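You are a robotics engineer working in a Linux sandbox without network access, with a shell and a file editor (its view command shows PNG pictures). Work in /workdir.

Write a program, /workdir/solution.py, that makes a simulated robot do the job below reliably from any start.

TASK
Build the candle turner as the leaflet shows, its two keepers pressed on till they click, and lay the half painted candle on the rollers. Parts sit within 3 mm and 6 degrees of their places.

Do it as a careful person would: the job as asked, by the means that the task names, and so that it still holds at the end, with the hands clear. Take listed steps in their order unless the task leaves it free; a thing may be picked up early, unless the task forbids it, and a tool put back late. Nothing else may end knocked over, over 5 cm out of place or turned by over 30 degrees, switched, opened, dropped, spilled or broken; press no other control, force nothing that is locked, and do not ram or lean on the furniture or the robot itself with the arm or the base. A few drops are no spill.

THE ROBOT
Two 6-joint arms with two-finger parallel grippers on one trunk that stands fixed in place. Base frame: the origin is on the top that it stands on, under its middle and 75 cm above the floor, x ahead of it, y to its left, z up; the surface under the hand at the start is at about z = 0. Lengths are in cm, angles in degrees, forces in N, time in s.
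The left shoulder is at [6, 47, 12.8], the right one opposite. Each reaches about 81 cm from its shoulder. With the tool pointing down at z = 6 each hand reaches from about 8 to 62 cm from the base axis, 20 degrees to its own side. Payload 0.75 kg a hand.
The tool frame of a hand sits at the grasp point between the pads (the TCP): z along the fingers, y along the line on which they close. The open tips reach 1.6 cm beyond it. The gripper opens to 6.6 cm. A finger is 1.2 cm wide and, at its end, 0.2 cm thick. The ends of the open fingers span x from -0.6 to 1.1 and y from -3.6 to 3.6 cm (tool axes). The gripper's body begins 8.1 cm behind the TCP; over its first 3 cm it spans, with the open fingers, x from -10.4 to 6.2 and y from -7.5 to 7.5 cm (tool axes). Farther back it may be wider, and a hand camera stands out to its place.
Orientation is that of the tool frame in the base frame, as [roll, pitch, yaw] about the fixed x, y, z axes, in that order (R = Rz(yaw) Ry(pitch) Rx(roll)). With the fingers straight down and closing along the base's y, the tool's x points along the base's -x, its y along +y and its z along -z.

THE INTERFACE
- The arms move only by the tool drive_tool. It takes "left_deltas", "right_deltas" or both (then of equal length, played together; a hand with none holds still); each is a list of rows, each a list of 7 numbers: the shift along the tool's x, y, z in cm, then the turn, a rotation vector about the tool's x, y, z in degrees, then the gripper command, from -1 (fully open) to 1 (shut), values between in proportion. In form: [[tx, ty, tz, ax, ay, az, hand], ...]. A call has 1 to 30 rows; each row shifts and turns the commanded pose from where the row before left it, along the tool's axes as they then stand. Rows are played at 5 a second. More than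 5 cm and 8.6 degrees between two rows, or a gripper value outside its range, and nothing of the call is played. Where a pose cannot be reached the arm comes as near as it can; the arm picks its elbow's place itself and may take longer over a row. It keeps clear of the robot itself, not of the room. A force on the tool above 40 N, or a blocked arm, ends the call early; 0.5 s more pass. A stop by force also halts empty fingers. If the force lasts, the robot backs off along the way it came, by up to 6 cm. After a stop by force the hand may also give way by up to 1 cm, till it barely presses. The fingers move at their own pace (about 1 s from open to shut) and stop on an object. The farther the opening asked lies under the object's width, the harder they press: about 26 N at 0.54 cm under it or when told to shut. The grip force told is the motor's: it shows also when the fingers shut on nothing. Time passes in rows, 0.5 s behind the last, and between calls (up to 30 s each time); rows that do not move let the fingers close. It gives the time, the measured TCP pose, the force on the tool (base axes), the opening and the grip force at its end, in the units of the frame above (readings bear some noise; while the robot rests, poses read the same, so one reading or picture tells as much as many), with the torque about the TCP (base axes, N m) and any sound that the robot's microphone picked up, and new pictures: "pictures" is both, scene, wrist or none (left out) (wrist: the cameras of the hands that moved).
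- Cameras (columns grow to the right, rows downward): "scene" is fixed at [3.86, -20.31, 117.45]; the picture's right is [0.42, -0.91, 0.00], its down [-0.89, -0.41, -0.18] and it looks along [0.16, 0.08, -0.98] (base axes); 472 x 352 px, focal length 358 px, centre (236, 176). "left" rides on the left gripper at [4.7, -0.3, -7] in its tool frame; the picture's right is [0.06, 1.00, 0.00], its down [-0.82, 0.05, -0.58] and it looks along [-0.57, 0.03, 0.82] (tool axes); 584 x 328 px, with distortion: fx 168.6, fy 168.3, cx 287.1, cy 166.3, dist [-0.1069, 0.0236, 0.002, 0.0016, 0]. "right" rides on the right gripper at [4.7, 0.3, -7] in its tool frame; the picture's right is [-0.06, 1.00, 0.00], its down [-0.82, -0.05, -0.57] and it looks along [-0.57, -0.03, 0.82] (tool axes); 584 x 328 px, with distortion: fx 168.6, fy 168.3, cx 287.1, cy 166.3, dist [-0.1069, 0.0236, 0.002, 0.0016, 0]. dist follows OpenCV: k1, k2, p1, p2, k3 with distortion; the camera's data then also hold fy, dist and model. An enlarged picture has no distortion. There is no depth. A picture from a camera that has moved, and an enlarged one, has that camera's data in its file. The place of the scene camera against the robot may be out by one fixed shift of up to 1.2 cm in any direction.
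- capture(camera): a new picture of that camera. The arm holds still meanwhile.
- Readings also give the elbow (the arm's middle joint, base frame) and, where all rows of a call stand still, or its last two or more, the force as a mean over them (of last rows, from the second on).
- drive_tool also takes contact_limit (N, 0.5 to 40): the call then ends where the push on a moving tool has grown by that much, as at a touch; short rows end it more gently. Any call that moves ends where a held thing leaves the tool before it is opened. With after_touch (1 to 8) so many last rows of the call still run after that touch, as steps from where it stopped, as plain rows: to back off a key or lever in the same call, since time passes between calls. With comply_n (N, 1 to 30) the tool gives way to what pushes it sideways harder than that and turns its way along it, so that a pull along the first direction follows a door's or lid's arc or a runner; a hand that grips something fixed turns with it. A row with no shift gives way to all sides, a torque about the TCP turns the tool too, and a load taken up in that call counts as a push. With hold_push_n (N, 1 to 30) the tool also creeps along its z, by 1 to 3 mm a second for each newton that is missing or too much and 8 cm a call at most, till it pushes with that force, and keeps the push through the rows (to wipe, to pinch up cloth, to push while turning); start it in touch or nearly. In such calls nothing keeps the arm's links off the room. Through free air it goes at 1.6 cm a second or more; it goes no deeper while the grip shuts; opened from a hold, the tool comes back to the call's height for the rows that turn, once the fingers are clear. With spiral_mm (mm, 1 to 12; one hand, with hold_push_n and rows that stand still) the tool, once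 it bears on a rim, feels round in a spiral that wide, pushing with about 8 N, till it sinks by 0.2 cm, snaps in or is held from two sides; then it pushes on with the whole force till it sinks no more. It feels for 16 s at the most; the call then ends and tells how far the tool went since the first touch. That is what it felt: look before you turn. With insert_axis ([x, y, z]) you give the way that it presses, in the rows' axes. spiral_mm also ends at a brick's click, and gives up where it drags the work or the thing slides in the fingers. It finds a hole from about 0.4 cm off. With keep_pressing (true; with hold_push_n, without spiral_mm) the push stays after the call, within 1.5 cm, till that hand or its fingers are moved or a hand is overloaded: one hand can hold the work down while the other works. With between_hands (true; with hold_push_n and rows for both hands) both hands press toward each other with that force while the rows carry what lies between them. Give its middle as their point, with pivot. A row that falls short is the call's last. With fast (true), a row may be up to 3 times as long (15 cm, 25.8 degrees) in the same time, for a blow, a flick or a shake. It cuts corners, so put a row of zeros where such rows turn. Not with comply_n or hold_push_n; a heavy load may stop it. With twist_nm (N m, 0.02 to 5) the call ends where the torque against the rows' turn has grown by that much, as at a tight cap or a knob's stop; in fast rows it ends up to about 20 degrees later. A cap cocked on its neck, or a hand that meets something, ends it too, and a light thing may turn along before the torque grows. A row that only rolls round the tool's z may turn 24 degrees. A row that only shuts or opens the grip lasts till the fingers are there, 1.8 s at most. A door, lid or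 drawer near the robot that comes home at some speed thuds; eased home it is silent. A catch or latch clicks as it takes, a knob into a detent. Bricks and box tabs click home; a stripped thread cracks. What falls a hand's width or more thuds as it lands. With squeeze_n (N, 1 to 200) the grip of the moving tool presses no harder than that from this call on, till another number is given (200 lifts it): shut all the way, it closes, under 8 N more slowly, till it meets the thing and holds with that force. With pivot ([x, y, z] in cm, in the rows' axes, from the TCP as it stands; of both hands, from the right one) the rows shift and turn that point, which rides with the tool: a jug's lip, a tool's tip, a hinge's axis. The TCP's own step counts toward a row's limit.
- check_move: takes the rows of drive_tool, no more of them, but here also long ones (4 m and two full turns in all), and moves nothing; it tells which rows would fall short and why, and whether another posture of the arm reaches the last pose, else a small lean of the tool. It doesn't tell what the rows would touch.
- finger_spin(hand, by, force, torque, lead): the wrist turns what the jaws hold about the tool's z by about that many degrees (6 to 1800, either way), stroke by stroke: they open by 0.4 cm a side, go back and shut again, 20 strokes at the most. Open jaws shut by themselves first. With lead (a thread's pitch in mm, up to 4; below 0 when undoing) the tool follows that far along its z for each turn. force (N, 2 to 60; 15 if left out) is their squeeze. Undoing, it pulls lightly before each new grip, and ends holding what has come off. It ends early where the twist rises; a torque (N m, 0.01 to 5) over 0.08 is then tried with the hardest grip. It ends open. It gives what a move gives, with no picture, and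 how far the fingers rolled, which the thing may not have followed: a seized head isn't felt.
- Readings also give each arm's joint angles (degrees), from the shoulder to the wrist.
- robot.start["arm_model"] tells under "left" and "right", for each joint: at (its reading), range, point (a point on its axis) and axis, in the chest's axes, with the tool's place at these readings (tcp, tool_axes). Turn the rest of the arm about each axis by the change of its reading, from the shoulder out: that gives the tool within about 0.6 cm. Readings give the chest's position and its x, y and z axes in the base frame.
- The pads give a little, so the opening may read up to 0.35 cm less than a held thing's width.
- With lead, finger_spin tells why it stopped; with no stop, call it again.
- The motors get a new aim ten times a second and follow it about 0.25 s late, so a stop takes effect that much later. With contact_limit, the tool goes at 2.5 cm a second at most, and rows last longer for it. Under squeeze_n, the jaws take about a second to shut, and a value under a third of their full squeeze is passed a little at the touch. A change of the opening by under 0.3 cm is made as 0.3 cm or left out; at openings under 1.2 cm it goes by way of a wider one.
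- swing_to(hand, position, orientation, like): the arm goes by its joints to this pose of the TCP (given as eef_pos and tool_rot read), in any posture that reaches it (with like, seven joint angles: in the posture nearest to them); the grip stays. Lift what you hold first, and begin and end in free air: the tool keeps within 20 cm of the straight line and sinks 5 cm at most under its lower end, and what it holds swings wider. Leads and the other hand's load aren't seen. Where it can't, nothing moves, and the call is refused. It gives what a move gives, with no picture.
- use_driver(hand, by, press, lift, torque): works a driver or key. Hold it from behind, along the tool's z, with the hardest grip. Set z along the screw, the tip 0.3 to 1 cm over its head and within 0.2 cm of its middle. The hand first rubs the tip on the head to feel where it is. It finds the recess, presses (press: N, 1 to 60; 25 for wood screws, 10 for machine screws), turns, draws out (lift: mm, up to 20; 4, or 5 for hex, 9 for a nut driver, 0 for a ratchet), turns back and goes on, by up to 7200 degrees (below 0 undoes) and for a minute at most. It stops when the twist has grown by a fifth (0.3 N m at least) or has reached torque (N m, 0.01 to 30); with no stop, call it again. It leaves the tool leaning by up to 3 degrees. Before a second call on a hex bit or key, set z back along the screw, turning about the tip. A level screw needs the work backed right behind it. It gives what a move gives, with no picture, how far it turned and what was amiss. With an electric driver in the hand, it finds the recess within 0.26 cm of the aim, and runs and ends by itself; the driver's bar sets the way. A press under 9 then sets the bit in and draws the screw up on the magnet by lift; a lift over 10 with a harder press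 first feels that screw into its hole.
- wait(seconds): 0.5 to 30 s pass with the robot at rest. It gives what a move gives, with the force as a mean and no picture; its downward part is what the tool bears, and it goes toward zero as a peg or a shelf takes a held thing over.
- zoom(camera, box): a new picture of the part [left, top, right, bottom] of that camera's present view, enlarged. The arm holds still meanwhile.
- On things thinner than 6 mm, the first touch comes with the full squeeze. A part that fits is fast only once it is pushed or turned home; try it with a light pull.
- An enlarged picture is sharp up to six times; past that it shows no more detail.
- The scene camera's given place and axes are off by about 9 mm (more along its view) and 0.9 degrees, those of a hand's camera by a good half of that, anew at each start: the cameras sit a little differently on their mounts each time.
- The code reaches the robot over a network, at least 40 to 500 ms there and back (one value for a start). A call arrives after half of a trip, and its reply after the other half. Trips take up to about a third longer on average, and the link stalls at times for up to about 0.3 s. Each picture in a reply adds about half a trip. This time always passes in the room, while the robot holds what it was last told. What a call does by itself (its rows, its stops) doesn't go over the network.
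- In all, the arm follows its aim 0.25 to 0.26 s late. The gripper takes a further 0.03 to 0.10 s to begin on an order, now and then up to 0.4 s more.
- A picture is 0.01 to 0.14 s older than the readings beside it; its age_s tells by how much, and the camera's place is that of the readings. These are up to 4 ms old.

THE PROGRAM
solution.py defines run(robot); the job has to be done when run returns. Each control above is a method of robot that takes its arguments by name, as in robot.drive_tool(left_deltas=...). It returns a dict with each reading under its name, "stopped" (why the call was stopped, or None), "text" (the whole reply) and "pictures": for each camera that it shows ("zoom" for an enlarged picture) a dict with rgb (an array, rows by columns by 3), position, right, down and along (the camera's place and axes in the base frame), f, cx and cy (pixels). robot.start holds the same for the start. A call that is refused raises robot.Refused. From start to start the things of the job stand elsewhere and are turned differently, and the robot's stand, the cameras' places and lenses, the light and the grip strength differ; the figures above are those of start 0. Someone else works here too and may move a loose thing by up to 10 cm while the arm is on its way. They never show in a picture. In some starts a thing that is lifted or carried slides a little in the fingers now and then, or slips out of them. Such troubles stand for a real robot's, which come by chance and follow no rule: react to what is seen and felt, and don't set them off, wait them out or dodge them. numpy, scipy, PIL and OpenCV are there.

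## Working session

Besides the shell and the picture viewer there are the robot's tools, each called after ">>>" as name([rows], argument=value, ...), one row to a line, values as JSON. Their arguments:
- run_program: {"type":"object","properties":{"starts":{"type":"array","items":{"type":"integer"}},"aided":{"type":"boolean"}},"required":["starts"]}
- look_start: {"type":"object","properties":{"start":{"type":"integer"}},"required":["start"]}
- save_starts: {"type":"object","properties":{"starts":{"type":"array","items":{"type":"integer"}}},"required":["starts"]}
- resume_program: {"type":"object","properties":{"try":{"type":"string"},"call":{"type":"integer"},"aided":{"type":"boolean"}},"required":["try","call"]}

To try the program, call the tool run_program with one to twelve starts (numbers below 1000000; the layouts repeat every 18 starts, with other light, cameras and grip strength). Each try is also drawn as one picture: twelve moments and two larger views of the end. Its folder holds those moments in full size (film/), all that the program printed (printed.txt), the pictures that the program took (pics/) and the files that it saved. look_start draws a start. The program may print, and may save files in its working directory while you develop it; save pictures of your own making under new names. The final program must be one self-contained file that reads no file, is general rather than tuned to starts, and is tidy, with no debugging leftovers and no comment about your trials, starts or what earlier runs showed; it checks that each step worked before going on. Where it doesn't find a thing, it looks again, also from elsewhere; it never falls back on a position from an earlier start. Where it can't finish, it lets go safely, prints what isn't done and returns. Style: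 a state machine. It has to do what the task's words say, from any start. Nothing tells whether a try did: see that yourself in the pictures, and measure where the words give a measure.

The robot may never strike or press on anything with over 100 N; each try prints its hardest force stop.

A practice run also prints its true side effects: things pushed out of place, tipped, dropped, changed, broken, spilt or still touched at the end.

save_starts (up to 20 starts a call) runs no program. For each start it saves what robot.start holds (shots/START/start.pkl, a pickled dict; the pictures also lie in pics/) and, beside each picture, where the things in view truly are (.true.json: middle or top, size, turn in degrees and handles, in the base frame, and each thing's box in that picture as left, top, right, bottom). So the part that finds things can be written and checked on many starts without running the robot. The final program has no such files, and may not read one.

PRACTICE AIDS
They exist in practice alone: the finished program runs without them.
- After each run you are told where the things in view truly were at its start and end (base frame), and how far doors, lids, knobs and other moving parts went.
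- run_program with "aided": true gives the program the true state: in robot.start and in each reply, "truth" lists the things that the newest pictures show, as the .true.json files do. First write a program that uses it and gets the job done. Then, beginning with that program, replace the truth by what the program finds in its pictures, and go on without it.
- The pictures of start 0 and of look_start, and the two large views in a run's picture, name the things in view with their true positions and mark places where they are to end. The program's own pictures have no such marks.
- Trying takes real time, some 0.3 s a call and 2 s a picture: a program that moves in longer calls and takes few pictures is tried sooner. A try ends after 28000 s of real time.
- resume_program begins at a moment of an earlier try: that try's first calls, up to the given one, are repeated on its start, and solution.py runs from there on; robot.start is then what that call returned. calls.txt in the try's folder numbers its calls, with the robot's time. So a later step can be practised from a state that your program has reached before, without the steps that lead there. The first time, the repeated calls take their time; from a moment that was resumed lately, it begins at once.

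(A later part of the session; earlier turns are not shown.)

```bash
cd /workdir; cat src/f_arm.py src/g_scene.py src/h_search.py
```

```text
# ----------------------------------------------------------------------------- an arm

# By how much each joint trails its aim: through friction, friction under load, and the load itself.
FRICTION = np.array([0.15, 0.08, 0.44, 0.13, 0.2, 0.18]) * RAD
LOAD_FRICTION = np.array([0.0, 0.6, 0.0, 0.0, 0.0, 0.0]) * RAD
DROOP = np.array([0.0, 0.94, 0.47, 0.45, 0.45, 0.0]) * RAD


class Arm:
    """One arm. Its poses are true ones in the kit's frame, unless they are called read or aim.

    What lies between the readings and the truth (the camera's mount, the joints' offsets and
    sag, the stand's place) is learnt from pictures with a Kalman filter.
    """

    def __init__(self, robot, side):
        self.robot, self.side = robot, side
        start = robot.start
        self.links = Linkage(start["arm_model"][side], np.array(start["chest position"]))
        self.clicks = 0
        self.note(start)
        self.frame = start["pictures"][side]
        self.given_mount = inv(self.read) @ camera_pose(self.frame)
        self.mount, self.stand = self.given_mount.copy(), np.eye(4)
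        self.offset, self.sag = np.zeros(6), np.zeros(6)
        self.doubt = np.diag(np.r_[[0.4] * 3, [0.5 * RAD] * 3, np.array([1, 1, 1, 3, 3, 3]) * RAD,
                                   1.3, 1.3, 0.3, np.array([0.3, 0.3, 0.7, 0.01, 0.4, 0.4, 0.6, 0.6, 0.01]) * RAD] ** 2)
        self.drift = np.diag(np.r_[[0] * 6, [0.03 * RAD] * 6, [0.015] * 3, [0] * 9] ** 2)
        self.aim, self.synced = self.read.copy(), False
        self.heading, self.bias = np.zeros(6), np.zeros((2, 6))
        self.jaw = OPEN
        self.cast = np.zeros(2)
        self.park = tool_pose((26, 52 if side == "left" else -52, 25), 0)

    def note(self, reply):
        s = self.side
        R = Rotation.from_euler("xyz", reply[s + "_tool_rot"], degrees=True).as_matrix()
        self.read = pose(reply[s + "_eef_pos"], R)
        self.opening, self.force = reply[s + "_gripper_width"], np.array(reply[s + "_contact_force"])
        self.clicks += any(word in reply["text"].partition("heard:")[2] for word in ("snap", "click"))
        return reply

    # ---- from readings to the truth and back

    def load(self, q):
        """The weight that each joint bears, in proportion."""
        T, axes, points = self.links.chain(q)
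        hand = (points[4] + T[:3, 3]) / 2
        lever = hand - points
        lever[1:3] += 0.7 * ((points[2] + points[4]) / 2 - points[1:3])
        return (np.cross(lever, -EZ) * axes).sum(1) / [1, 60, 40, 10, 10, 10]

    def true(self, q):
        return self.stand @ self.links.tool(q + self.offset + self.sag * self.load(q))

    def joints_for(self, T):
        q = self.links.joints(inv(self.stand) @ T) - self.offset
        return q - self.sag * self.load(q)

    def margin(self, T):
        return self.links.margin(inv(self.stand) @ T)

    @property
    def q(self):
        return self.links.joints(self.read)

    @property
    def tool(self):
        return self.true(self.q)

    @property
    def shoulder(self):
        return apply(self.stand, self.links.shoulder)

    @property
    def fingers(self):
        return Body(finger_shape(self.opening), self.tool)

    def sensitivity(self, fingers_only=False):
        """How the camera's pose changes with each thing that is learnt."""
        q, T = self.q, self.tool
        eye, R = apply(T, self.mount[:3, 3]), T[:3, :3]
        _, axes, points = self.links.chain(q + self.offset)
        axes, points = axes @ self.stand[:3, :3].T, apply(self.stand, points)
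        joints = np.r_[np.cross(axes, eye - points).T, axes.T]
        stand = np.eye(6)
        stand[:3, 3:] = np.cross(np.eye(3), eye - self.shoulder).T
        rest = np.c_[joints, stand, joints * self.load(q)]
        return np.c_[np.kron(np.eye(2), R), rest * (not fingers_only)]

    def learn(self, J, spread, correction, covariance):
        gain = self.doubt @ J.T @ np.linalg.inv(spread)
        step = gain @ correction
        self.doubt = self.doubt - gain @ (spread - covariance) @ gain.T + self.drift
        self.mount = nudged(self.mount, step[:6], self.mount[:3, 3])
        self.offset, self.sag = self.offset + step[6:12], self.sag + step[18:]
        self.stand = nudged(self.stand, step[12:18], self.shoulder)

    # ---- pictures

    def picture(self, zoom=1.0, at=None):
        """A picture, enlarged round the point `at`."""
        p = self.frame
        size = np.array(p["rgb"].shape[1::-1], float)
        middle = size / 2
        if at is not None:
            d = apply(inv(self.tool @ self.mount), at)
            xy = np.clip(d[:2] / max(d[2], 1.0), -1.5, 1.5)
            middle = [p["cx"], p["cy"]] + p["f"] * xy * (1 - 0.08 * min(xy @ xy, 2))
        half = size / zoom / 2
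        middle = np.clip(middle, half, size - half)
        box = [int(round(v)) for v in (*(middle - half), *(middle + half))]
        picture = self.robot.zoom(camera=self.side, box=box)["pictures"]["zoom"]
        self.read = camera_pose(picture) @ inv(self.given_mount)
        view = View(picture, self.tool @ self.mount)
        view.cast = self.cast
        return view

    def calibrate(self, view, targets, others, carried=(), fingers_only=False):
        """Matches bodies whose places are sure. If they show, corrects the view and learns from it."""
        J = self.sensitivity(fingers_only)
        noise = np.r_[[0.035] * 3, [0.1 * RAD] * 3] * (0.3 if fingers_only else 1)
        spread = J @ self.doubt @ J.T + np.diag(noise ** 2)
        sigma = np.sqrt(np.diag(spread))
        pixels = 2.5 * view.f * (sigma[3:].max() + sigma[:3].max() / 15)
        reach = [r for r in (50, 24, 14) if r < 2 * pixels] + [8, 4]
        fit = match([view], targets, others, spread, view.eye, True, reach, carried)
        if fit.found < 0.62 and not fingers_only:
            guess = rough_move(view, others, spread + np.diag([0.2] * 3 + [0.6 * RAD] * 3) ** 2)
            again = match([view], targets, others, spread, view.eye, True, (14, 8, 4), carried, guess)
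            fit = again if again.found > fit.found + 0.05 else fit
        if fit.found < 0.5 or fit.count < 25:
            return False
        T = inv(fit.move) @ view.T
        self.learn(J, spread, gap(T, view.T), fit.covariance)
        view.T = self.tool @ self.mount if fingers_only else T
        return True

    # ---- moves

    def drive(self, poses, **options):
        """Plays rows that take the aim through the poses (given as read)."""
        hand = float(np.clip(1 - 2 * self.jaw / OPEN, -1, 1))
        rows = []
        for T in poses:
            d = gap(T, self.aim)
            n = int(max(np.linalg.norm(d[:3]) / 4.8, np.linalg.norm(d[3:]) / RAD / 8.3)) + 1
            start = self.aim
            for i in range(n):
                goal = blend(start, T, (i + 1) / n)
                step = inv(self.aim) @ goal
                rows.append([*map(float, step[:3, 3]), *map(float, rotvec(step) / RAD), hand])
                self.aim = goal
        for i in range(0, len(rows), 30):
            reply = self.note(self.robot.drive_tool(**{self.side + "_deltas": rows[i:i + 30]}, **options))
            if reply["stopped"]:
                break
        astray = np.abs(self.links.joints(self.aim) - self.q).max() > 7 * RAD
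        if reply["stopped"] or "hold_push_n" in options or astray:
            self.aim, self.synced = self.links.tool(self.q + self.lag(self.q, 0)), False
        return reply

    def lag(self, q, heading):
        """How far the joints rest behind their aim after moving in the given directions."""
        share, load = (1 + heading) / 2, self.load(q)
        friction = (FRICTION + LOAD_FRICTION * np.abs(load)) * heading
        return friction - DROOP * load + (1 - share) * self.bias[0] + share * self.bias[1]

    def sync(self):
        """Gives the arm an absolute aim, since a stop leaves the present one in doubt."""
        T = self.links.tool(self.q + self.lag(self.q, 0))
        angles = Rotation.from_matrix(T[:3, :3]).as_euler("xyz", degrees=True)
        self.note(self.robot.swing_to(hand=self.side, position=T[:3, 3].tolist(), orientation=angles.tolist()))
        self.aim, self.synced, self.heading, self.bias = T, True, np.zeros(6), np.zeros((2, 6))

    def follow(self, path, free=True, **options):
        """Takes the joints along a path of readings, making up for their friction.

        What a move through free air falls short by is added to the next one.
        """
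        last = self.q
        far = np.abs(path[-1] - last).max() > 8 * RAD
        self.bias *= 0.3 if far else 1.0
        aims = []
        for q in path:
            self.heading = np.clip(self.heading + (q - last) / (0.04 * RAD), -1, 1)
            aims.append(self.links.tool(q + self.lag(q, self.heading)))
            last = q
        reply = self.drive(aims, **options)
        if free and not reply["stopped"]:
            short = np.clip(last - self.q, -0.6 * RAD, 0.6 * RAD) * (0.4 if far else 0.7)
            self.bias += short * np.array([self.heading < -0.9, self.heading > 0.9])
            self.bias = np.clip(self.bias, -0.8 * RAD, 0.8 * RAD)
        return reply

    def route(self, start, goal, pace):
        """Readings from one pose to another: straight if it is near, else round by the joints."""
        q0, q1 = self.joints_for(start), self.joints_for(goal)
        d = gap(goal, start)
        near = np.linalg.norm(d[:3]) < 16 and np.linalg.norm(d[3:]) < 20 * RAD
        length = max(np.linalg.norm(d[:3]), np.linalg.norm(d[3:]) / RAD / 2, np.abs(q1 - q0).max() / RAD / 2.5)
        n = int(length / pace * 1.2) + 1 + (length > pace)
        t = np.arange(1, n + 1) / n
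        t = t - 0.12 * np.sin(2 * np.pi * t) * (np.abs(t - 0.5) * 2) ** 0.5
        if near:
            return [self.joints_for(blend(start, goal, s)) for s in t]
        poses = [self.true(q0 + (q1 - q0) * s) for s in t]
        for T, s in zip(poses, t):
            T[2, 3] = max(T[2, 3], start[2, 3] + d[2] * s)
        return [self.joints_for(T) for T in poses]

    def move(self, *goals, pace=3.0, **options):
        path, start = [], self.tool
        for goal in goals:
            path += self.route(start, goal, pace)
            start = goal
        return self.follow(path, **options)

    def grip(self, opening, rows=2, **options):
        self.jaw = min(opening, OPEN)
        return self.drive([self.aim] * rows, **options)


def tool_pose(p, yaw=0.0, lean=0.0):
    """Fingers down, turned by yaw about the vertical; the tips lean ahead by `lean`."""
    return pose(p, turn(EZ, yaw) @ np.diag([-1.0, 1.0, -1.0]) @ turn(EY, -lean))


# ----------------------------------------------------------------------------- the scene camera


def balance(view, bodies):
    """Sets the view's colour cast from the blue mat, where enough of that shows."""
    pixels, _ = pixel_grid(view, 16)
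    on_mat = trace(bodies, view.eye, view.rays(pixels))[2] == MATERIAL["mat"]
    tone = tones(view.colours(pixels[on_mat])) - TONE[MATERIAL["mat"]]
    tone = tone[(np.abs(tone) < [0.5, 0.13, 0.11]).all(1)]
    if len(tone) > 30:
        view.cast = 0.8 * np.median(tone[:, 1:], axis=0)
    return view.cast


def find_board(view):
    """The kit's pose in the view's frame, roughly: where a board would cover the most blue."""
    x, y = np.meshgrid(np.arange(-10, 90, 0.5), np.arange(-85, 85, 0.5), indexing="ij")
    pixels = view.project(np.stack([x, y, np.full_like(x, BOARD_TOP)], -1).reshape(-1, 3))[0]
    tone = tones(view.colours(pixels))
    blue = (np.abs(tone - TONE[MATERIAL["mat"]]) < [0.6, 0.13, 0.11]).all(1)
    bare = (tone[:, 1] > 0.12) & (tone[:, 2] > 0.15)
    vote = ((blue - 1.0 * bare) * view.shows(pixels)).reshape(x.shape).astype(np.float32)
    best = (-np.inf, None)
    for yaw in range(-20, 21, 2):
        stamp = np.zeros((171, 171), np.float32)
        cv2.fillConvexPoly(stamp, np.int32(np.round(cv2.boxPoints(((85, 85), (152, 68), -yaw)))), 1.0)
        score = cv2.filter2D(vote, -1, stamp, borderType=cv2.BORDER_CONSTANT)
        i = np.unravel_index(score.argmax(), score.shape)
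        if score[i] > best[0]:
            best = (score[i], pose((x[i], y[i], 0), turn(EZ, yaw)) @ pose((-np.mean(BOARD_X), 0, 0)))
    return best[1]


class SceneCamera:
    """The fixed camera; T is its pose in the kit's frame once that is found."""

    def __init__(self, robot):
        self.robot = robot
        self.frame = View(robot.start["pictures"]["scene"])
        self.given, self.cast = self.frame.T.copy(), np.zeros(2)

    def picture(self, zoom=1.0, at=(0, 0, 0)):
        half = self.frame.size / zoom / 2
        middle = np.clip(self.frame.project(at)[0][0], half, self.frame.size - half)
        box = [int(round(v)) for v in (*(middle - half), *(middle + half))]
        view = View(self.robot.zoom(camera="scene", box=box)["pictures"]["zoom"], self.frame.T)
        view.cast = self.cast
        return view

    def zoom_for(self, width, at):
        """The enlargement at which the picture's height spans `width` round a point."""
        far = np.linalg.norm(self.frame.eye - at)
        return float(np.clip(self.frame.size[1] * far / self.frame.f / width, 1, 6))

    def find_kit(self, kit):
        """Finds the kit's pose in the robot's frame, or None, and the camera's own in the kit's."""
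        view = self.picture()
        self.frame.T = view.T = inv(find_board(view)) @ self.given
        self.cast = balance(view, kit)
        fit = match([view], kit, [], [1.5, 1.5, 0.5, 0.5 * RAD, 0.5 * RAD, 2 * RAD], np.zeros(3), True)
        self.frame.T = inv(fit.move) @ view.T
        views = [self.picture(self.zoom_for(42, p), p) for p in np.array([[0, y, 1] for y in (-22, 0, 22)])]
        fit = match(views, kit, [], [0.5, 0.5, 0.5, 0.5 * RAD, 0.5 * RAD, RAD], np.zeros(3), True, (10, 6, 4))
        self.frame.T = inv(fit.move) @ self.frame.T
        if fit.found < 0.3:
            return None
        T = self.given @ inv(self.frame.T)
        return pose(T[:3, 3] * [1, 1, 0], turn(EZ, rotvec(T)[2] / RAD))


# ----------------------------------------------------------------------------- finding parts


def stance_pose(up, yaw=0.0):
    """A pose in which the part's axis `up` points upward."""
    R = np.eye(3) if up[2] > 0.5 else turn(EX, 180) if up[2] < -0.5 else turn(np.cross(up, EZ), 90)
    return pose(R=turn(EZ, yaw) @ R)


class Ground:
    """The height of whatever a part could lie on."""

    LOW, HIGH, CELL = np.array([-38.0, -42.0]), np.array([24.0, 52.0]), 0.25

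    def __init__(self, bodies, under=None):
        x, y = (np.arange(a, b, self.CELL) + self.CELL / 2 for a, b in zip(self.LOW, self.HIGH))
        eye = np.array([0, 0, 1e4])
        rays = np.stack(np.meshgrid(x, y, 0.0, indexing="ij"), -1).reshape(-1, 3) - eye
        rays /= np.linalg.norm(rays, axis=1)[:, None]
        height = eye[2] + np.minimum(trace(bodies, eye, rays)[0], 2e4) * rays[:, 2]
        self.height = np.maximum(height.reshape(len(x), len(y)), 0 if under is None else under.height)

    def below(self, points):
        k = np.clip(((points[..., :2] - self.LOW) / self.CELL).astype(int), 0, np.array(self.height.shape) - 1)
        return self.height[k[..., 0], k[..., 1]]

    def covers(self, points):
        return ((points[..., :2] > self.LOW) & (points[..., :2] < self.HIGH)).all(-1)

    def settle(self, kind, T):
        """The pose in which a part comes to rest when it is let down from about T."""
        T = kind.tidy(T)
        for bed in kind.beds:
            d = (T[:3, 3] - bed[:3, 3]) * [1, 0 if kind.spin is EY and abs(T[1, 3] - bed[1, 3]) < 3 else 1, 1]
            if np.linalg.norm(d) < 0.7 and min(T[2, 2], abs(T[0, 0])) > 0.98:
                return pose([*T[:2, 3], bed[2, 3]], turn(EZ, np.arctan2(T[1, 0], T[0, 0]) / RAD))
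        points = apply(T, kind.points[kind.normals @ T[2, :3] < -0.65])
        middle = apply(T, kind.points.mean(0))
        d = points - middle
        rise = self.below(points) - points[:, 2]
        tilt = (0, 0) if kind.spin is EZ and abs(T[2, 2]) < 0.5 else (-0.4, 0.4)
        ahead = unit(T[:3, 1] * [1, 1, 0]) if kind.spin is EY else EX
        side = np.cross(EZ, ahead)
        rest = linprog([1, 0, 0], -np.c_[np.ones(len(d)), d @ ahead, d @ side], -rise,
                       bounds=[(None, None), tilt, (0, 0) if kind.spin is EY else tilt])
        lift, a, b = rest.x
        return nudged(T, np.r_[0, 0, lift, b * ahead - a * side], middle)


class Evidence:
    """For each spot of a view: how much likelier each material is than what is expected there."""

    STEP = 3

    def __init__(self, view, bodies):
        self.view = view
        pixels, size = pixel_grid(view, self.STEP)
        self.rays = view.rays(pixels)
        depth, _, material, _, _ = trace(bodies, view.eye, self.rays)
        tone = tones(view.colours(pixels))
        like = np.stack([view.likeness(tone, m).reshape(size) for m in range(len(MATERIALS))])
        material = material.reshape(size)
        near = np.stack([cv2.dilate(np.uint8(material == m), np.ones((3, 3))) for m in range(len(MATERIALS))])
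        self.odds = np.log((like + 0.02) / ((like * near).max(0) + 0.02)).astype(np.float32).clip(-2, 2.5)
        self.depth = depth.reshape(size)

    def score(self, kind, R, places):
        """The mean odds over the faces that a part would show at each of the places."""
        points, normals, materials = kind.marks
        d = places[:, None] + points @ R.T - self.view.eye
        far = np.linalg.norm(d, axis=-1)
        facing = np.maximum(-(d * (normals @ R.T)).sum(-1) / far, 0)
        pixels = self.view.project(d.reshape(-1, 3) + self.view.eye)[0].reshape(*far.shape, 2)
        u, v = np.moveaxis(np.clip((pixels / self.STEP).astype(int), 0, np.array(self.depth.shape[::-1]) - 1), -1, 0)
        shown = facing * self.view.shows(pixels) * (far < self.depth[v, u] + 0.6)
        return (self.odds[materials, v, u] * shown).sum(1) / (0.7 * shown.sum(1) + 0.3 * facing.sum(1))

    def guesses(self, kind, ground, stances):
        """Likely poses of a part, as (score, pose)."""
        odds = self.odds[np.unique(kind.materials)].max(0)
        odds = cv2.blur(odds, (3, 3)).ravel()
        k = np.flatnonzero((odds > 0.35) & np.isfinite(self.depth.ravel()) & (self.rays[:, 2] < -0.2))
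        k = k[np.argsort(-odds[k])]
        found = [(self.score(kind, np.eye(3), T[None, :3, 3])[0] + 0.5, T) for T in kind.beds]
        for up in stances:
            half = np.abs(up) @ (kind.shape.high - kind.shape.low) / 2
            seeds = self.view.eye + self.rays[k] * (self.depth.ravel()[k] + half / self.rays[k, 2])[:, None]
            seeds = seeds[ground.covers(seeds)]
            seeds = seeds[np.sort(np.unique(np.round(seeds[:, :2] / 0.5), axis=0, return_index=True)[1])][:700]
            if not len(seeds):
                continue
            even = kind.twin and abs(up[2]) > 0.5
            step = 360 if kind.spin is EZ and up[2] else 7.5 if kind.shape.size > 6 else 15
            for yaw in np.arange(0, 180 if even else 360, step):
                R = stance_pose(up, yaw)[:3, :3]
                places = seeds - R @ kind.shape.centre
                under = kind.points[kind.normals @ up < -0.85] @ R.T
                places[:, 2] = (ground.below(places[:, None] + under) - under[:, 2]).max(1)
                score = self.score(kind, R, places)
                found += [(score[i] - 0.15 * (up[2] < 0.5), pose(places[i], R)) for i in np.argsort(-score)[:3]]
        return found


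def refine(kind, T, views, bodies, ground, spread=0.6):
    """Fits a part that lies near T to the views. Gives its pose and the share of its lines found.

    The part is taken to rest on the ground, unless it fits clearly better otherwise.
    """
    def fit_from(T, sideways, upward, tilt):
        body = Body(kind.shape, T)
        scale = max(v.f / np.linalg.norm(v.eye - body.centre) for v in views)
        reach = [r for r in (28, 14) if r < 3 * sideways * scale] + [7, 4]
        fit = match(views, [body], bodies, [sideways, sideways, upward, tilt * RAD, tilt * RAD, 0.15 * sideways],
                    body.centre, reach=reach)
        fit.T = kind.tidy(fit.move @ T)
        return fit

    rough = fit_from(ground.settle(kind, T), spread, 0.1, 2)
    fits = [fit_from(ground.settle(kind, rough.T), 0.2, 0.02, 0.5)]
    if fits[0].found < 0.8:
        fits += [fit_from(start, spread, 0.3, 5) for start in (rough.T, T)]
    fit = prefer(fits, 0.08)
    return fit.T, fit.found * min(fit.count / 20, 1)


def search(kind, evidence, bodies, ground, stances, shunned=()):
    """The pose that fits best of all in the pictures, or None."""
    guesses = sorted((g for e in evidence for g in e.guesses(kind, ground, stances)), key=lambda g: -g[0])
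    tried, best = [], (0.2, None)
    for score, T in guesses:
        if score < 0.25 or len(tried) == 5:
            break
        middle = apply(T, kind.shape.centre)
        if any(np.linalg.norm(middle - p) < 2 for p in shunned) or any(
                np.linalg.norm(middle - p) < 2.5 and up @ T[2, :3] > 0.5 for p, up in tried):
            continue
        tried.append((middle, T[2, :3]))
        seen = [e for e in evidence if e.view.shows(e.view.project(middle)[0][0])]
        if seen:
            T, found = refine(kind, T, [e.view for e in seen], bodies, ground)
            score = max(e.score(kind, T[:3, :3], T[None, :3, 3])[0] for e in seen) - 0.15 * (T[2, 2] < 0.5)
            if found > 0.35 and found * score > best[0]:
                best = (found * score, T)
    return best[1]
```

```bash
cd /workdir; cat src/i_plan.py
```

```text
# ----------------------------------------------------------------------------- planning a grasp


class Hold:
    """A way to hold a part: `grip` is its pose in the tool's frame."""

    def __init__(self, arm, grip, axis, width, cost):
        self.arm, self.grip, self.axis, self.width, self.cost = arm, grip, axis, width, cost
        self.opening = OPEN

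    def tool_for(self, T):
        return T @ inv(self.grip)


def strain(arm, tools):
    """How awkward poses of the tool are for an arm; infinite if it can't work there."""
    above = tools.copy()
    above[..., 2, 3] += 7
    margin = np.minimum(arm.margin(tools), arm.margin(above) + 5)
    tilt = np.arccos(np.clip(-tools[..., 2, 2], -1, 1)) / RAD
    roll = arm.links.joints(inv(arm.stand) @ tools)[..., 5]
    cost = (tilt / 30) ** 2 + (np.maximum(25 - margin, 0) / 15) ** 2 + 0.04 * roll ** 2
    return np.where((margin > 4) & (tilt < 58) & (np.abs(tools[..., 2, 1]) < 0.35), cost, np.inf)


def room_for(tool, opening, bodies, load):
    """How freely a hand can come down to a pose round its load; it can't below zero."""
    lifts = np.array([0, 1, 2.5, 5])[:, None, None] * EZ
    fingers = (apply(tool, finger_points(opening)) + lifts).reshape(-1, 3)
    return min(clearance(fingers, bodies) - 0.1, clearance(apply(tool, PALM), [*bodies, load]) - 0.6)


def holds(kind, T, arms):
    """All ways in which the arms could pinch a part that lies at T."""
    for (point, axis, width, drawback), side in itertools.product(kind.grips, SIDES):
        y = side * T[:3, :3] @ axis
        if abs(y[2]) < 0.33:
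            z = unit(y * y[2] - EZ)
            tools = np.array([pose(apply(T, point), np.c_[np.cross(y, z), y, z] @ turn(EY, lean)) @ pose(-PINCH)
                              for lean in np.arange(-52.5, 53, 7.5)])
            for arm in arms:
                for tool, cost in zip(tools, strain(arm, tools)):
                    if cost < np.inf:
                        yield Hold(arm, inv(tool) @ T, axis, width, cost + drawback)


def room_to_open(hold, kind, T, bodies):
    """By how much the fingers can let go of a part at T; 0 if they have no room at all."""
    tool, load = hold.tool_for(T), Body(kind.shape, T)
    spreads = [s for s in (1.6, 1.2, 0.8, 0.1) if hold.width + s <= OPEN]
    return next((s for s in spreads if room_for(tool, hold.width + s, bodies, load) > 0), 0)


def transfers(kind, T, targets, drawbacks, arms, bodies, release):
    """The ways to take a part from T to one of the targets, as (cost, hold, target), best first."""
    options = list(holds(kind, T, arms))
    if not options or not len(targets):
        return
    targets = np.array(targets)
    costs = np.array([h.cost + drawbacks + strain(h.arm, h.tool_for(targets)) for h in options])
    fits = {}
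    for i, j in zip(*np.unravel_index(np.argsort(costs, axis=None)[:1500], costs.shape)):
        hold, target = options[i], targets[j]
        if costs[i, j] == np.inf:
            return
        if i not in fits:
            openings = (min(hold.width + extra, OPEN) for extra in (1.8, 1.2, 0.7))
            fits[i] = next((o for o in openings if room_for(hold.tool_for(T), o, bodies, Body(kind.shape, T)) > 0), 0)
            hold.opening = fits[i]
        if fits[i] and room_to_open(hold, kind, shifted(target, release * EZ), bodies):
            yield costs[i, j], hold, target


def resting_places(kind, T, bodies, arm):
    """Poses on clear parts of the board in which a part is nearer to upright, and their drawbacks."""
    turns = kind.turns(T)
    ups = [up for up, n in kind.stances if n == max(turns - 1, 0)]
    raised = [Body(Shape(*[s for s in b.shape.filled if s.corners[:, 2].max() > 1 or b.shape is not BOARD]), b.T)
              for b in bodies]
    targets, drawbacks = [], []
    for x, y in itertools.product(np.arange(-13, 15, 3.0), np.arange(-34, 35, 3.0)):
        spot = np.array([x, y, BOARD_TOP])
        room = clearance(spot[None] + 0.2 * EZ, raised)
        ease = strain(arm, tool_pose(spot + 3 * EZ)[None])[0]
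        if room < 3.5 or ease == np.inf:
            continue
        for up, yaw in itertools.product(ups, range(0, 360, 360 if kind.spin is EZ and turns < 2 else 30)):
            S = stance_pose(up, yaw)
            S = shifted(S, spot - apply(S, kind.shape.centre) * [1, 1, 0] - apply(S, kind.shape.corners).min(0) * EZ)
            if room > kind.shape.size + 1.5 or clearance(apply(S, kind.hull), raised) > 1.5:
                more = kind.alike(S) if up[2] < 0.5 or kind.spin is EZ else [S]
                targets += more
                drawbacks += [ease + 4 / room + np.linalg.norm(spot - T[:3, 3]) / 40
                              + max(abs(x - 0.5) - 11, 0) / 3] * len(more)
    return targets, np.array(drawbacks)


def plan(step, T, arms, bodies):
    """How to move a part on from T: (hold, target, whether that is its seat), or None.

    The right hand does the fitting. A part that it can't take well as it lies is first set
    down at a better place.
    """
    kind, fitter = step.kind, arms["right"]

    def direct(T):
        seats = kind.alike(step.seat)
        return next(transfers(kind, T, seats, 0, [fitter], bodies, step.drop + 0.2), (np.inf, None, None))

    cost, hold, seat = direct(T) if kind.turns(T) == 0 else (np.inf, None, None)
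    good = 1.0 if step.on else 4.0
    if cost > good:
        ways = transfers(kind, T, *resting_places(kind, T, bodies, fitter), arms.values(), bodies, 0.1)
        for _, relay, place in itertools.islice(ways, 25):
            if kind.turns(place) or direct(place)[0] < min(cost - 0.5, 2 * good):
                return relay, place, False
    return (hold, seat, True) if hold else None
```

```bash
cd /workdir; cat src/j_machine.py; cat dev.py
```

```text
# ----------------------------------------------------------------------------- the job


class Part(Body):
    """A part of the kit; T is None while its place isn't known."""

    def __init__(self, kind):
        super().__init__(kind.shape, None)
        self.kind, self.seated, self.tumbled = kind, False, False
        self.shunned = []


class Dropped(Exception):
    """The part has left the fingers."""


class Builder:
    """The state machine. Each state is a method that returns the next state."""

    TRIES = 8

    def __init__(self, robot):
        self.arms = {side: Arm(robot, side) for side in ("left", "right")}
        self.scene = SceneCamera(robot)
        self.steps = leaflet()
        self.parts = [Part(step.kind) for step in self.steps]
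        self.base = Body(BASE, np.eye(4))
        self.kit = [Body(BOARD, np.eye(4)), self.base]
        self.stand = None
        self.board = Ground(self.kit)
        self.arm = self.step = self.part = self.hold = self.target = None
        self.ready, self.holding = set(), False

    def run(self):
        state = self.set_up
        while state:
            try:
                state = state()
            except Dropped:
                state = self.recover

    # ---- what is where

    def others(self):
        """Everything that is known, but for the part in work."""
        return [*self.kit, self.stand] + [p for p in self.parts if p.T is not None and p is not self.part]

    def everything(self):
        lying = self.part is not None and self.part.T is not None and not self.holding
        return self.others() + [self.part] * lying

    def ground(self):
        return Ground([p for p in self.others() if isinstance(p, Part) and p.seated] + [self.stand], self.board)

    @property
    def load(self):
        return Body(self.part.shape, self.arm.tool @ self.hold.grip)

    def look(self, at, zoom=1.3):
        """A picture from the working hand, its pose corrected against the kit."""
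        arm = self.arm
        view = arm.picture(zoom, at)
        carried = [arm.fingers] + ([self.load] if self.holding else [])
        arm.cast = balance(view, self.everything() + carried)
        view.sure = arm.calibrate(view, self.kit, self.everything(), carried)
        view.fingers = arm.fingers
        return view

    def overview(self):
        """Enlarged pictures of the whole workplace from the scene camera."""
        spots = [np.array([x, y, 1.0]) for x in (-18, 6) for y in (-26, 1, 28)]
        return [self.scene.picture(self.scene.zoom_for(40, p), p) for p in spots]

    def seek(self, part, views):
        """Searches the views for a part; true if it is found."""
        known = [b for b in self.everything() if b is not part]
        evidence = [Evidence(v, known) for v in views]
        T = search(part.kind, evidence, known, self.ground(), part.kind.hypotheses(part.tumbled), part.shunned)
        if T is not None:
            part.T = T
        return T is not None

    # ---- moves

    def travel(self, goal):
        """Takes the working hand up, across and down to a pose, no higher than it has to."""
        arm, start = self.arm, self.arm.tool
        points = np.r_[PALM[::2], finger_points(max(arm.jaw, arm.opening))[::2]]
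        if self.holding:
            points = np.r_[points, apply(self.hold.grip, self.part.kind.hull)]
        bodies = self.everything()
        for level in min(start[2, 3], goal[2, 3]) + np.arange(0, 20, 1.5):
            a, b = (shifted(T, max(level - T[2, 3], 0) * EZ) for T in (start, goal))
            poses = [a] + [arm.true(q) for q in arm.route(a, b, 2.5)]
            swept = np.concatenate([apply(T, points) for T in poses])
            if clearance(swept, bodies) > 1.6 and swept[:, 2].min() > 5.2:
                break
        arm.move(*([a, b] if a[2, 3] > start[2, 3] + 0.01 else [b]))
        self.check_hold()
        if b[2, 3] > goal[2, 3] + 0.01:
            self.move(goal, pace=1.8)

    def move(self, goal, pace=1.0, **options):
        reply = self.arm.move(goal, pace=pace, **options)
        self.check_hold()
        return reply

    def rise(self, height, pace=1.3):
        self.move(shifted(self.arm.tool, height * EZ), pace)
        if not self.arm.synced:
            self.arm.sync()

    def check_hold(self):
        if self.holding and self.arm.opening < self.hold.width - 0.6:
            raise Dropped

    def park(self):
        if self.arm:
            self.travel(self.arm.stand @ self.arm.park)
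            self.arm = None

    def use(self, arm):
        """Makes an arm the working one; on its first use it learns where it truly is."""
        if arm is not self.arm:
            self.park()
            self.arm = arm
        if arm.side in self.ready:
            return
        spots = {"right": [((-6, -10, 16), 0, 10), ((-3, 2, 14), 40, 10), ((-2, -6, 13), -10, -5)],
                 "left": [((-6, 20, 17), -30, 10), ((-3, 16, 16), -60, 20), ((-8, 18, 14), -20, 15)]}[arm.side]
        good = 0
        for i, spot in enumerate(spots * 2):
            self.travel(tool_pose(*spot))
            if i == 0:
                arm.calibrate(arm.picture(1.6, arm.tool[:3, 3]), [arm.fingers], [], fingers_only=True)
            good += self.look(apply(arm.tool, [2, 0, 8])).sure
            if good == 3:
                break
        self.ready.add(arm.side)

    def down_to(self, height, pace=0.3, free=False):
        """Lowers the part toward a height over its target and tells where it has got to from there."""
        self.move(self.hold.tool_for(shifted(self.target, height * EZ)), pace=pace, free=free)
        return gap(self.load.T, self.target)[:3]

    def push(self, force, rows=8, **options):
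        arm = self.arm
        arm.drive([arm.aim] * rows, hold_push_n=force, insert_axis=(-arm.tool[2, :3]).tolist(), **options)
        self.check_hold()
        arm.sync()

    def let_go(self):
        """Opens the fingers as far as there is room, and draws them off the part."""
        arm, hold = self.arm, self.hold
        self.part.T, self.holding = self.load.T, False
        arm.grip(hold.width + max(room_to_open(hold, self.part.kind, self.part.T, self.others()), 0.6))
        if arm.opening < arm.jaw - 0.25:
            arm.grip(hold.width + 0.1)
        self.rise_clear()

    def rise_clear(self):
        """Lifts the empty hand till its fingers have room to open wide, and opens them."""
        points = apply(self.arm.tool, np.concatenate([finger_points(o) for o in (0, 2.2, 4.4, OPEN)]))
        heights = (h for h in np.arange(1, 9, 0.5) if clearance(points + h * EZ, self.everything()) > 0.6)
        self.rise(next(heights, 9), 0.7)
        self.arm.jaw = OPEN
        self.rise(2.5)

    def look_at_load(self):
        return self.look(self.load.centre, 1.0 if self.part.shape.size > 6 else 1.4)

    def feel_load(self, view, margin):
        """Finds from a picture whether the part has slid or turned in the fingers.

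        A change is believed where it fits better by the margin.
        """
        tool = view.T @ inv(self.arm.mount)
        pinch, axes = apply(tool, PINCH), np.kron(np.eye(2), tool[:3, :3])
        bodies = self.others() + [Body(view.fingers.shape, tool)]

        def fit_with(slide, twist, reach, guess=np.zeros(6)):
            doubt = axes @ np.diag([slide, 0.03, slide, 0.15 * twist * RAD, twist * RAD, 0.15 * twist * RAD]) ** 2 @ axes.T
            return match([view], [Body(self.part.shape, tool @ self.hold.grip)], bodies, doubt, pinch,
                         reach=reach, guess=axes @ guess)

        fit = prefer([fit_with(0.005, 0.05, [4]), fit_with(0.1, 2, [10, 6, 4])], margin)
        if fit.found < 0.85:
            starts = [np.array([x, 0, z, 0, a * RAD, 0]) for x, z, a in
                      [(0, 0, a) for a in (0, -7, 7, -15, 15, -25, 25)] + [(-0.7, 0, 0), (0.7, 0, 0), (0, 0.6, 0)]]
            wide = max((fit_with(0.6, 12, [14, 7, 4], start) for start in starts), key=lambda f: f.found)
            fit = prefer([fit, wide], 0.08)
        if fit.found > 0.35:
            self.hold.grip = inv(tool) @ fit.move @ tool @ self.hold.grip
        return fit.found

    def find_seat(self, view):
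        """Finds from a picture where the base, which has some play, and with it the seat truly is."""
        hand = [view.fingers] + [self.load] * self.holding
        others = [b for b in self.others() if b is not self.base] + hand
        fit = match([view], [Body(BASE, np.eye(4))], others, [0.08, 0.08, 0.01, 1e-4, 1e-4, 0.3 * RAD],
                    np.zeros(3), reach=(6, 4))
        if fit.found > 0.5:
            self.base.T = fit.move
        self.target = self.base.T @ self.seat

    def find_pins(self, view):
        """Moves the target with the post under it, which may lean in its slot."""
        post = self.step.on.part
        upright = Body(post.shape, self.base.T @ self.step.on.seat)
        others = [b for b in self.others() if b is not post] + [view.fingers] + [self.load] * self.holding
        fit = match([view], [upright], others, [0.04, 0.03, 0.01, 1.5 * RAD, 0.3 * RAD, 0.4 * RAD],
                    upright.T[:3, 3], reach=(8, 5, 4))
        if fit.found > 0.5:
            post.T = fit.move @ upright.T
            self.target = fit.move @ self.target

    def miss(self, T):
        """How far a pose of the part is from its seat: sideways, upward, and in degrees."""
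        kind, seat = self.part.kind, self.base.T @ self.step.seat
        d = apply(T, kind.shape.centre) - apply(seat, kind.shape.centre)
        if kind.spin is None:
            off = min(angle(T, S) for S in kind.alike(seat))
        else:
            along = (T[:3, :3] @ kind.spin) @ kind.spin
            off = np.arccos(min(abs(along) if kind.twin else along, 1)) / RAD
        return np.linalg.norm(d[:2]), d[2], off

    # ---- states

    def set_up(self):
        """Clears the view, finds the kit and takes stock of the parts."""
        for arm in self.arms.values():
            arm.sync()
            arm.move(arm.park)
        kit = self.scene.find_kit(self.kit)
        if kit is None:
            print("The kit's board could not be found.")
            return None
        self.stand = Body(STAND, inv(kit))
        for arm in self.arms.values():
            arm.stand = inv(kit)
        views = self.overview()
        evidence = [Evidence(v, self.others()) for v in views]
        for part in self.parts:
            taken = [p.centre for p in self.parts if p.T is not None and p.kind is part.kind]
            part.T = search(part.kind, evidence, self.others(), self.board, part.kind.hypotheses(False), taken)
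        return self.choose

    def choose(self):
        """Takes up the first step that is still open."""
        self.part = None
        self.step = next((s for s in self.steps if s.part is None), None)
        if self.step is None:
            return self.finish
        loose = [p for p in self.parts if p.kind is self.step.kind and not p.seated]
        self.part = min(loose, key=lambda p: 30 if p.T is None else np.linalg.norm(p.centre - self.step.seat[:3, 3] * [1, 3, 1]))
        return self.find if self.part.T is None else self.prepare

    def find(self):
        """Looks for the part: from the scene camera, then with each hand from several places."""
        self.part.T = None
        self.park()
        if self.seek(self.part, self.overview()):
            return self.prepare
        for side, spots in (("right", [(-2, -24), (-4, 0), (-22, -12)]), ("left", [(-4, 26), (-20, 24)])):
            self.use(self.arms[side])
            self.arm.jaw = OPEN
            for x, y in spots:
                self.travel(tool_pose((x, y, 20), 0, 5))
                if self.seek(self.part, [self.look(apply(self.arm.tool, [2, 0, 8]), 1.0)]):
                    return self.prepare
        return self.retry(self.find)

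    def retry(self, state):
        self.step.tries += 1
        return state if self.step.tries < self.TRIES else self.finish

    def prepare(self):
        """Decides how to take the part and where to."""
        way = plan(self.step, self.part.T, self.arms, self.others())
        if way is None:
            self.part.shunned.append(self.part.centre)
            return self.retry(self.find)
        self.hold, self.target, self.final = way
        self.seat = self.target
        return self.approach

    def approach(self):
        """Brings the open hand over the part and makes sure of its place."""
        part, hold = self.part, self.hold
        self.use(hold.arm)
        self.arm.jaw = OPEN
        self.travel(shifted(hold.tool_for(part.T), 7 * EZ))
        views, ground, planned = [], self.ground(), part.T
        for height in (2.5, 0):
            views.append(self.look(part.centre))
            bodies = self.others() + [views[-1].fingers]
            T, found = refine(part.kind, part.T, views[-1:], bodies, ground, 0.6 if height else 0.25)
            if found < 0.35:
                if height == 0:
                    self.rise(6)
                self.arm.grip(OPEN)
                if not self.seek(part, [self.look(part.centre, 1.0)]):
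                    return self.retry(self.find)
                return self.retry(self.prepare)
            part.T = T
            if np.linalg.norm(gap(T, planned)[:3]) > 1.5 or angle(T, planned) > 15:
                return self.retry(self.prepare)
            self.arm.jaw = hold.opening
            self.move(shifted(hold.tool_for(part.T), height * EZ), pace=1.2 if height else 0.8)
        return self.grasp

    def grasp(self):
        """Shuts the fingers on the part and lifts it."""
        arm, hold = self.arm, self.hold
        if arm.tool[2, 3] < hold.tool_for(self.part.T)[2, 3] + 0.45:
            arm.grip(0, rows=3)
            if -0.45 < arm.opening - hold.width < 0.3:
                off = gap(inv(arm.tool) @ self.part.T, hold.grip, apply(inv(hold.grip), PINCH))
                hold.grip = nudged(hold.grip, off * [1, 0, 1, 0, 1, 0], PINCH)
                self.holding = True
                self.rise(2.5)
                return self.bring if self.final else self.set_down
            arm.grip(hold.opening)
        self.rise(4)
        return self.retry(self.approach)

    def set_down(self):
        """Puts the part down at a place from which it can be taken better."""
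        self.travel(self.hold.tool_for(shifted(self.target, 2.5 * EZ)))
        self.feel_load(self.look_at_load(), 0.04)
        self.down_to(0.6, 0.6, free=True)
        self.down_to(-0.1)
        self.let_go()
        self.part.T = self.board.settle(self.part.kind, self.part.T)
        return self.prepare

    def bring(self):
        """Brings the part over its seat and lines it up by sight."""
        step = self.step
        self.travel(self.hold.tool_for(shifted(self.target, step.aside + (step.entry + 2) * EZ)))
        view = self.look_at_load()
        self.feel_load(view, -0.05 if step.tries % 2 else 0.04)
        self.find_seat(view)
        if step.on:
            self.find_pins(view)
        self.down_to(step.entry + 1.0, 0.7, free=True)
        view = self.look_at_load()
        self.feel_load(view, 0.1)
        if not step.on:
            self.find_seat(view)
        for height in (0.55, 0.45, 0.35, 0.3, 0.25):
            if np.linalg.norm(self.down_to(step.entry + height, free=True)[:2]) < 0.06 + 0.1 * (step.drop > 0):
                break
        return self.insert

    def sink(self):
        """Lowers the part into its seat by stages. False as soon as it stays behind."""
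        step = self.step
        floor = step.drop or -0.15
        now = min(gap(self.load.T, self.target)[2], step.entry)
        for height in np.unique(np.maximum(now - np.array([0.45, 0.85, 2]), floor))[::-1]:
            if self.down_to(height)[2] > max(height, 0) + 0.3:
                return False
        return True

    def snap(self):
        """Pushes harder and harder till the click, as long as the part doesn't slide in the fingers."""
        for force in (8, 12, 16):
            if self.arm.clicks or gap(self.load.T, self.target)[2] < -0.2:
                break
            self.push(force)
        self.step.clicked = self.arm.clicks > 0

    def insert(self):
        """Lowers the part into its seat, feeling for the way in where that is needed."""
        step = self.step
        self.arm.clicks = 0
        home = self.sink()
        if not home and step.tries >= step.feel:
            self.push(8, 3, spiral_mm=4)
            home = self.arm.clicks > 0 or self.sink()
        if home and step.on:
            self.snap()
            self.target = shifted(self.base.T @ self.seat, gap(self.load.T, self.target)[2] * EZ)
            self.down_to(0)
        else:
            self.feel_load(self.look_at_load(), 0.08)
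            sideways, high, off = self.miss(self.load.T)
            if (not home or high > step.drop + 0.4 or off > 3.5) and self.retry(self.bring) == self.bring:
                self.rise(step.entry + 0.8 - high, 0.6)
                return self.bring
        self.let_go()
        return self.check

    def check(self):
        """Looks whether the part sits in its place."""
        part, step = self.part, self.step
        view = self.look(part.centre, 1.0 if part.shape.size > 6 else 1.4)
        self.find_seat(view)
        body = Body(part.shape, self.target)
        fit = match([view], [body], self.others() + [view.fingers], [0.3, 0.3, 0.15, 2 * RAD, 2 * RAD, 2 * RAD],
                    body.centre, reach=(10, 6, 4))
        part.T = fit.move @ body.T
        sideways, high, off = self.miss(part.T)
        if fit.found > 0.4 and sideways < 0.45 and abs(high) < 0.3 and off < 4:
            if step.on and not step.clicked:
                return self.retry(self.press)
            part.T, part.seated, step.part = self.target, True, part
            return self.choose
        return self.retry(self.prepare)

    def press(self):
        """Presses a keeper home with the tips of the shut fingers."""
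        arm, step = self.arm, self.step
        top = self.hold.tool_for(self.target)
        top = shifted(top, apply(self.target, (0, 0, self.part.shape.high[2])) - apply(top, TIP))
        arm.grip(0.2, rows=3)
        self.move(shifted(top, 1.0 * EZ))
        self.move(shifted(top, 0.3 * EZ), 0.3)
        self.move(shifted(top, -0.1 * EZ), 0.3, free=False)
        arm.clicks = 0
        for force in (16, 24, 32):
            if not arm.clicks:
                self.push(force)
        step.clicked = arm.clicks > 0 or step.tries >= 3
        self.rise_clear()
        return self.check

    def recover(self):
        """After a drop: clears the hand and has the part looked for."""
        self.holding = False
        self.part.T, self.part.tumbled = None, True
        self.arm.grip(OPEN)
        self.rise(5)
        return self.retry(self.find)

    def finish(self):
        self.park()
        for step in self.steps:
            if step.part is None:
                print("Not done:", step.name)


def run(robot):
    Builder(robot).run()


# ---- dev only
import pickle as _pk, time as _time, traceback as _tb, sys as _sys
np.set_printoptions(suppress=True,linewidth=200,precision=2)
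_T=[None];_out=[];SNAP=True
def say(*a):
    t=_T[0];_out.append('%3d %4.0f '%(len(t.log)-1,t.t)+' '.join(str(x) for x in a))
class Tap:
    def __init__(s,robot):
        s._r=robot;s.start=robot.start;s.Refused=robot.Refused;s.log=[('start',{},s._strip(robot.start))];s.extra=[];s.t=0
    def _strip(s,r):
        r=dict(r);r['pictures']={k:{a:b for a,b in p.items() if a!='rgb'} for k,p in r.get('pictures',{}).items()};return r
    def __getattr__(s,name):
        f=getattr(s._r,name)
        def call(**k):
            try: r=f(**k)
            except s.Refused as e:
                s.log.append((name,k,str(e)));say('REFUSED',name,e);raise
            s.log.append((name,k,s._strip(r)));s.t=r.get('time_s',s.t)
            if name!='zoom' and brief(r): say('   !',brief(r))
            return r
        return call
    def save(s): _pk.dump((s.log,s.extra),open('log.pkl','wb'));open('trace.txt','w').write('\n'.join(_out)+'\n')
def brief(reply):
    keep=[l for l in reply['text'].split('\n') if not l.startswith(('left_','right_','chest','time_s','left joints','right joints'))]
    return ' | '.join(keep)
def fmt(d): return '%s %s'%(d[:3].round(2),(d[3:]/RAD).round(1))
def draw(view,targets,others=(),scale=2,img=None,col=(0,255,0)):
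    if img is None: img=cv2.resize(view.rgb[:,:,::-1],None,fx=scale,fy=scale,interpolation=cv2.INTER_CUBIC).copy()
    o=Outline(view,targets,others,spacing=4,limit=3000)
    for uv,pl in zip(o.uv,o.plain):
        p=((uv+.5)*scale-.5)*16
        cv2.circle(img,(int(p[0]),int(p[1])),12,(0,255,255) if pl else col,-1,cv2.LINE_AA,4)
    return img
def snap(v,targets,others=(),tag=''):
    if SNAP: cv2.imwrite('ov%03d_%s.jpg'%(len(_T[0].log)-1,tag),draw(v,targets,others,scale=1.5),[1,80])
def _wrap(owner,name):
    def deco(g):
        f=owner[name] if isinstance(owner,dict) else getattr(owner,name)
        def w(*a,**k): return g(f,*a,**k)
        w.__name__=name
        if isinstance(owner,dict): owner[name]=w
        else: setattr(owner,name,w)
    return deco
_last={};_ev=[]
def pdesc(T): return 'None' if T is None else '%s r%s'%(T[:3,3].round(2),(rotvec(T)/RAD).round(0))
for _n in [n for n in 'set_up choose find prepare approach grasp set_down bring lay insert check recover finish press review inspect'.split() if hasattr(Builder,n)]:
    def _g(f,s,_n=_n):
        say('==',_n,s.step.name if s.step else '', 'tries %d'%s.step.tries if s.step and s.step.tries else '');return f(s)
    _wrap(Builder,_n)(_g)
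@_wrap(globals(),'match')
def _(f,*a,**k):
    r=f(*a,**k);_last['fit']=r;return r
@_wrap(globals(),'plan')
def _(f,step,T,*a):
    r=f(step,T,*a)
    if r: 
        G=r[0].tool_for(T);say('  plan',r[0].arm.side,pdesc(T),'tilt %.0f w%.1f open %.1f'%(np.arccos(-G[2,2])/RAD,r[0].width,r[0].opening),'seat' if r[2] else pdesc(r[1]))
    return r
@_wrap(globals(),'search')
def _(f,kind,*a,**k):
    _last['insearch']=1;r=f(kind,*a,**k);_last['insearch']=0;say('  search ->',pdesc(r));return r
@_wrap(globals(),'refine')
def _(f,kind,T,views,bodies,*a,**k):
    r=f(kind,T,views,bodies,*a,**k)
    if not _last.get('insearch'): say('  refine %.2f'%r[1],fmt(gap(r[0],T,kind.shape.centre)),pdesc(r[0]));snap(views[-1],[Body(kind.shape,r[0])],bodies,'refine')
    return r
@_wrap(Arm,'calibrate')
def _(f,s,v,*a,**k):
    T=v.T;r=f(s,v,*a,**k);say('  cal %.2f %d'%(_last['fit'].found,_last['fit'].count),fmt(gap(v.T,T)),'' if r else 'FAILED');return r
@_wrap(Arm,'move')
def _(f,s,*g,**k):
    r=f(s,*g,**k);say('  move',s.side[0],s.tool[:3,3].round(1),fmt(gap(s.tool,g[-1],PINCH)),'w%.2f'%s.opening,s.force.round(0));return r
@_wrap(Arm,'grip')
def _(f,s,*g,**k):
    r=f(s,*g,**k);say('  grip w%.2f'%s.opening,r[s.side+'_finger_force']);return r
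@_wrap(Builder,'feel_load')
def _(f,s,v,*a):
    g=s.hold.grip;r=f(s,v,*a);tool=v.T@inv(s.arm.mount)
    say('  load %.2f'%r,fmt(gap(s.hold.grip,g,apply(inv(g),PINCH))),'vs target',fmt(gap(s.load.T,s.target)))
    snap(v,[Body(s.part.shape,tool@s.hold.grip)]+s.others(),[Body(v.fingers.shape,tool)],'load');return r
@_wrap(Builder,'find_seat')
def _(f,s,v):
    f(s,v);say('  base %.2f'%_last['fit'].found,fmt(gap(s.base.T,np.eye(4))))
@_wrap(Builder,'find_pins')
def _(f,s,v):
    T=s.target;f(s,v);say('  pins %.2f %d'%(_last['fit'].found,_last['fit'].count),fmt(gap(s.target,T)));snap(v,[s.step.on.part],s.others()+[v.fingers,s.load],'pins')
@_wrap(Builder,'push')
def _(f,s,*a,**k):
    f(s,*a,**k);say('  pushed',a,fmt(gap(s.load.T,s.target)),s.arm.force.round(0))
@_wrap(Builder,'miss')
def _(f,s,T):
    r=f(s,T);say('  miss %.2f %.2f %.1f'%r,'fit %.2f'%_last['fit'].found);return r
@_wrap(Builder,'retry')
def _(f,s,st):
    _ev.append('%s:%s'%(s.step.name,st.__name__));return f(s,st)
@_wrap(Builder,'look')
def _(f,s,*a,**k):
    v=f(s,*a,**k);_last['view']=v;return v
def run(robot):
    t=_T[0]=Tap(robot)
    try: Builder(t).run()
    except Exception: say(_tb.format_exc());print(_tb.format_exc()[-600:])
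    finally: t.save();print('retries',_ev)
```

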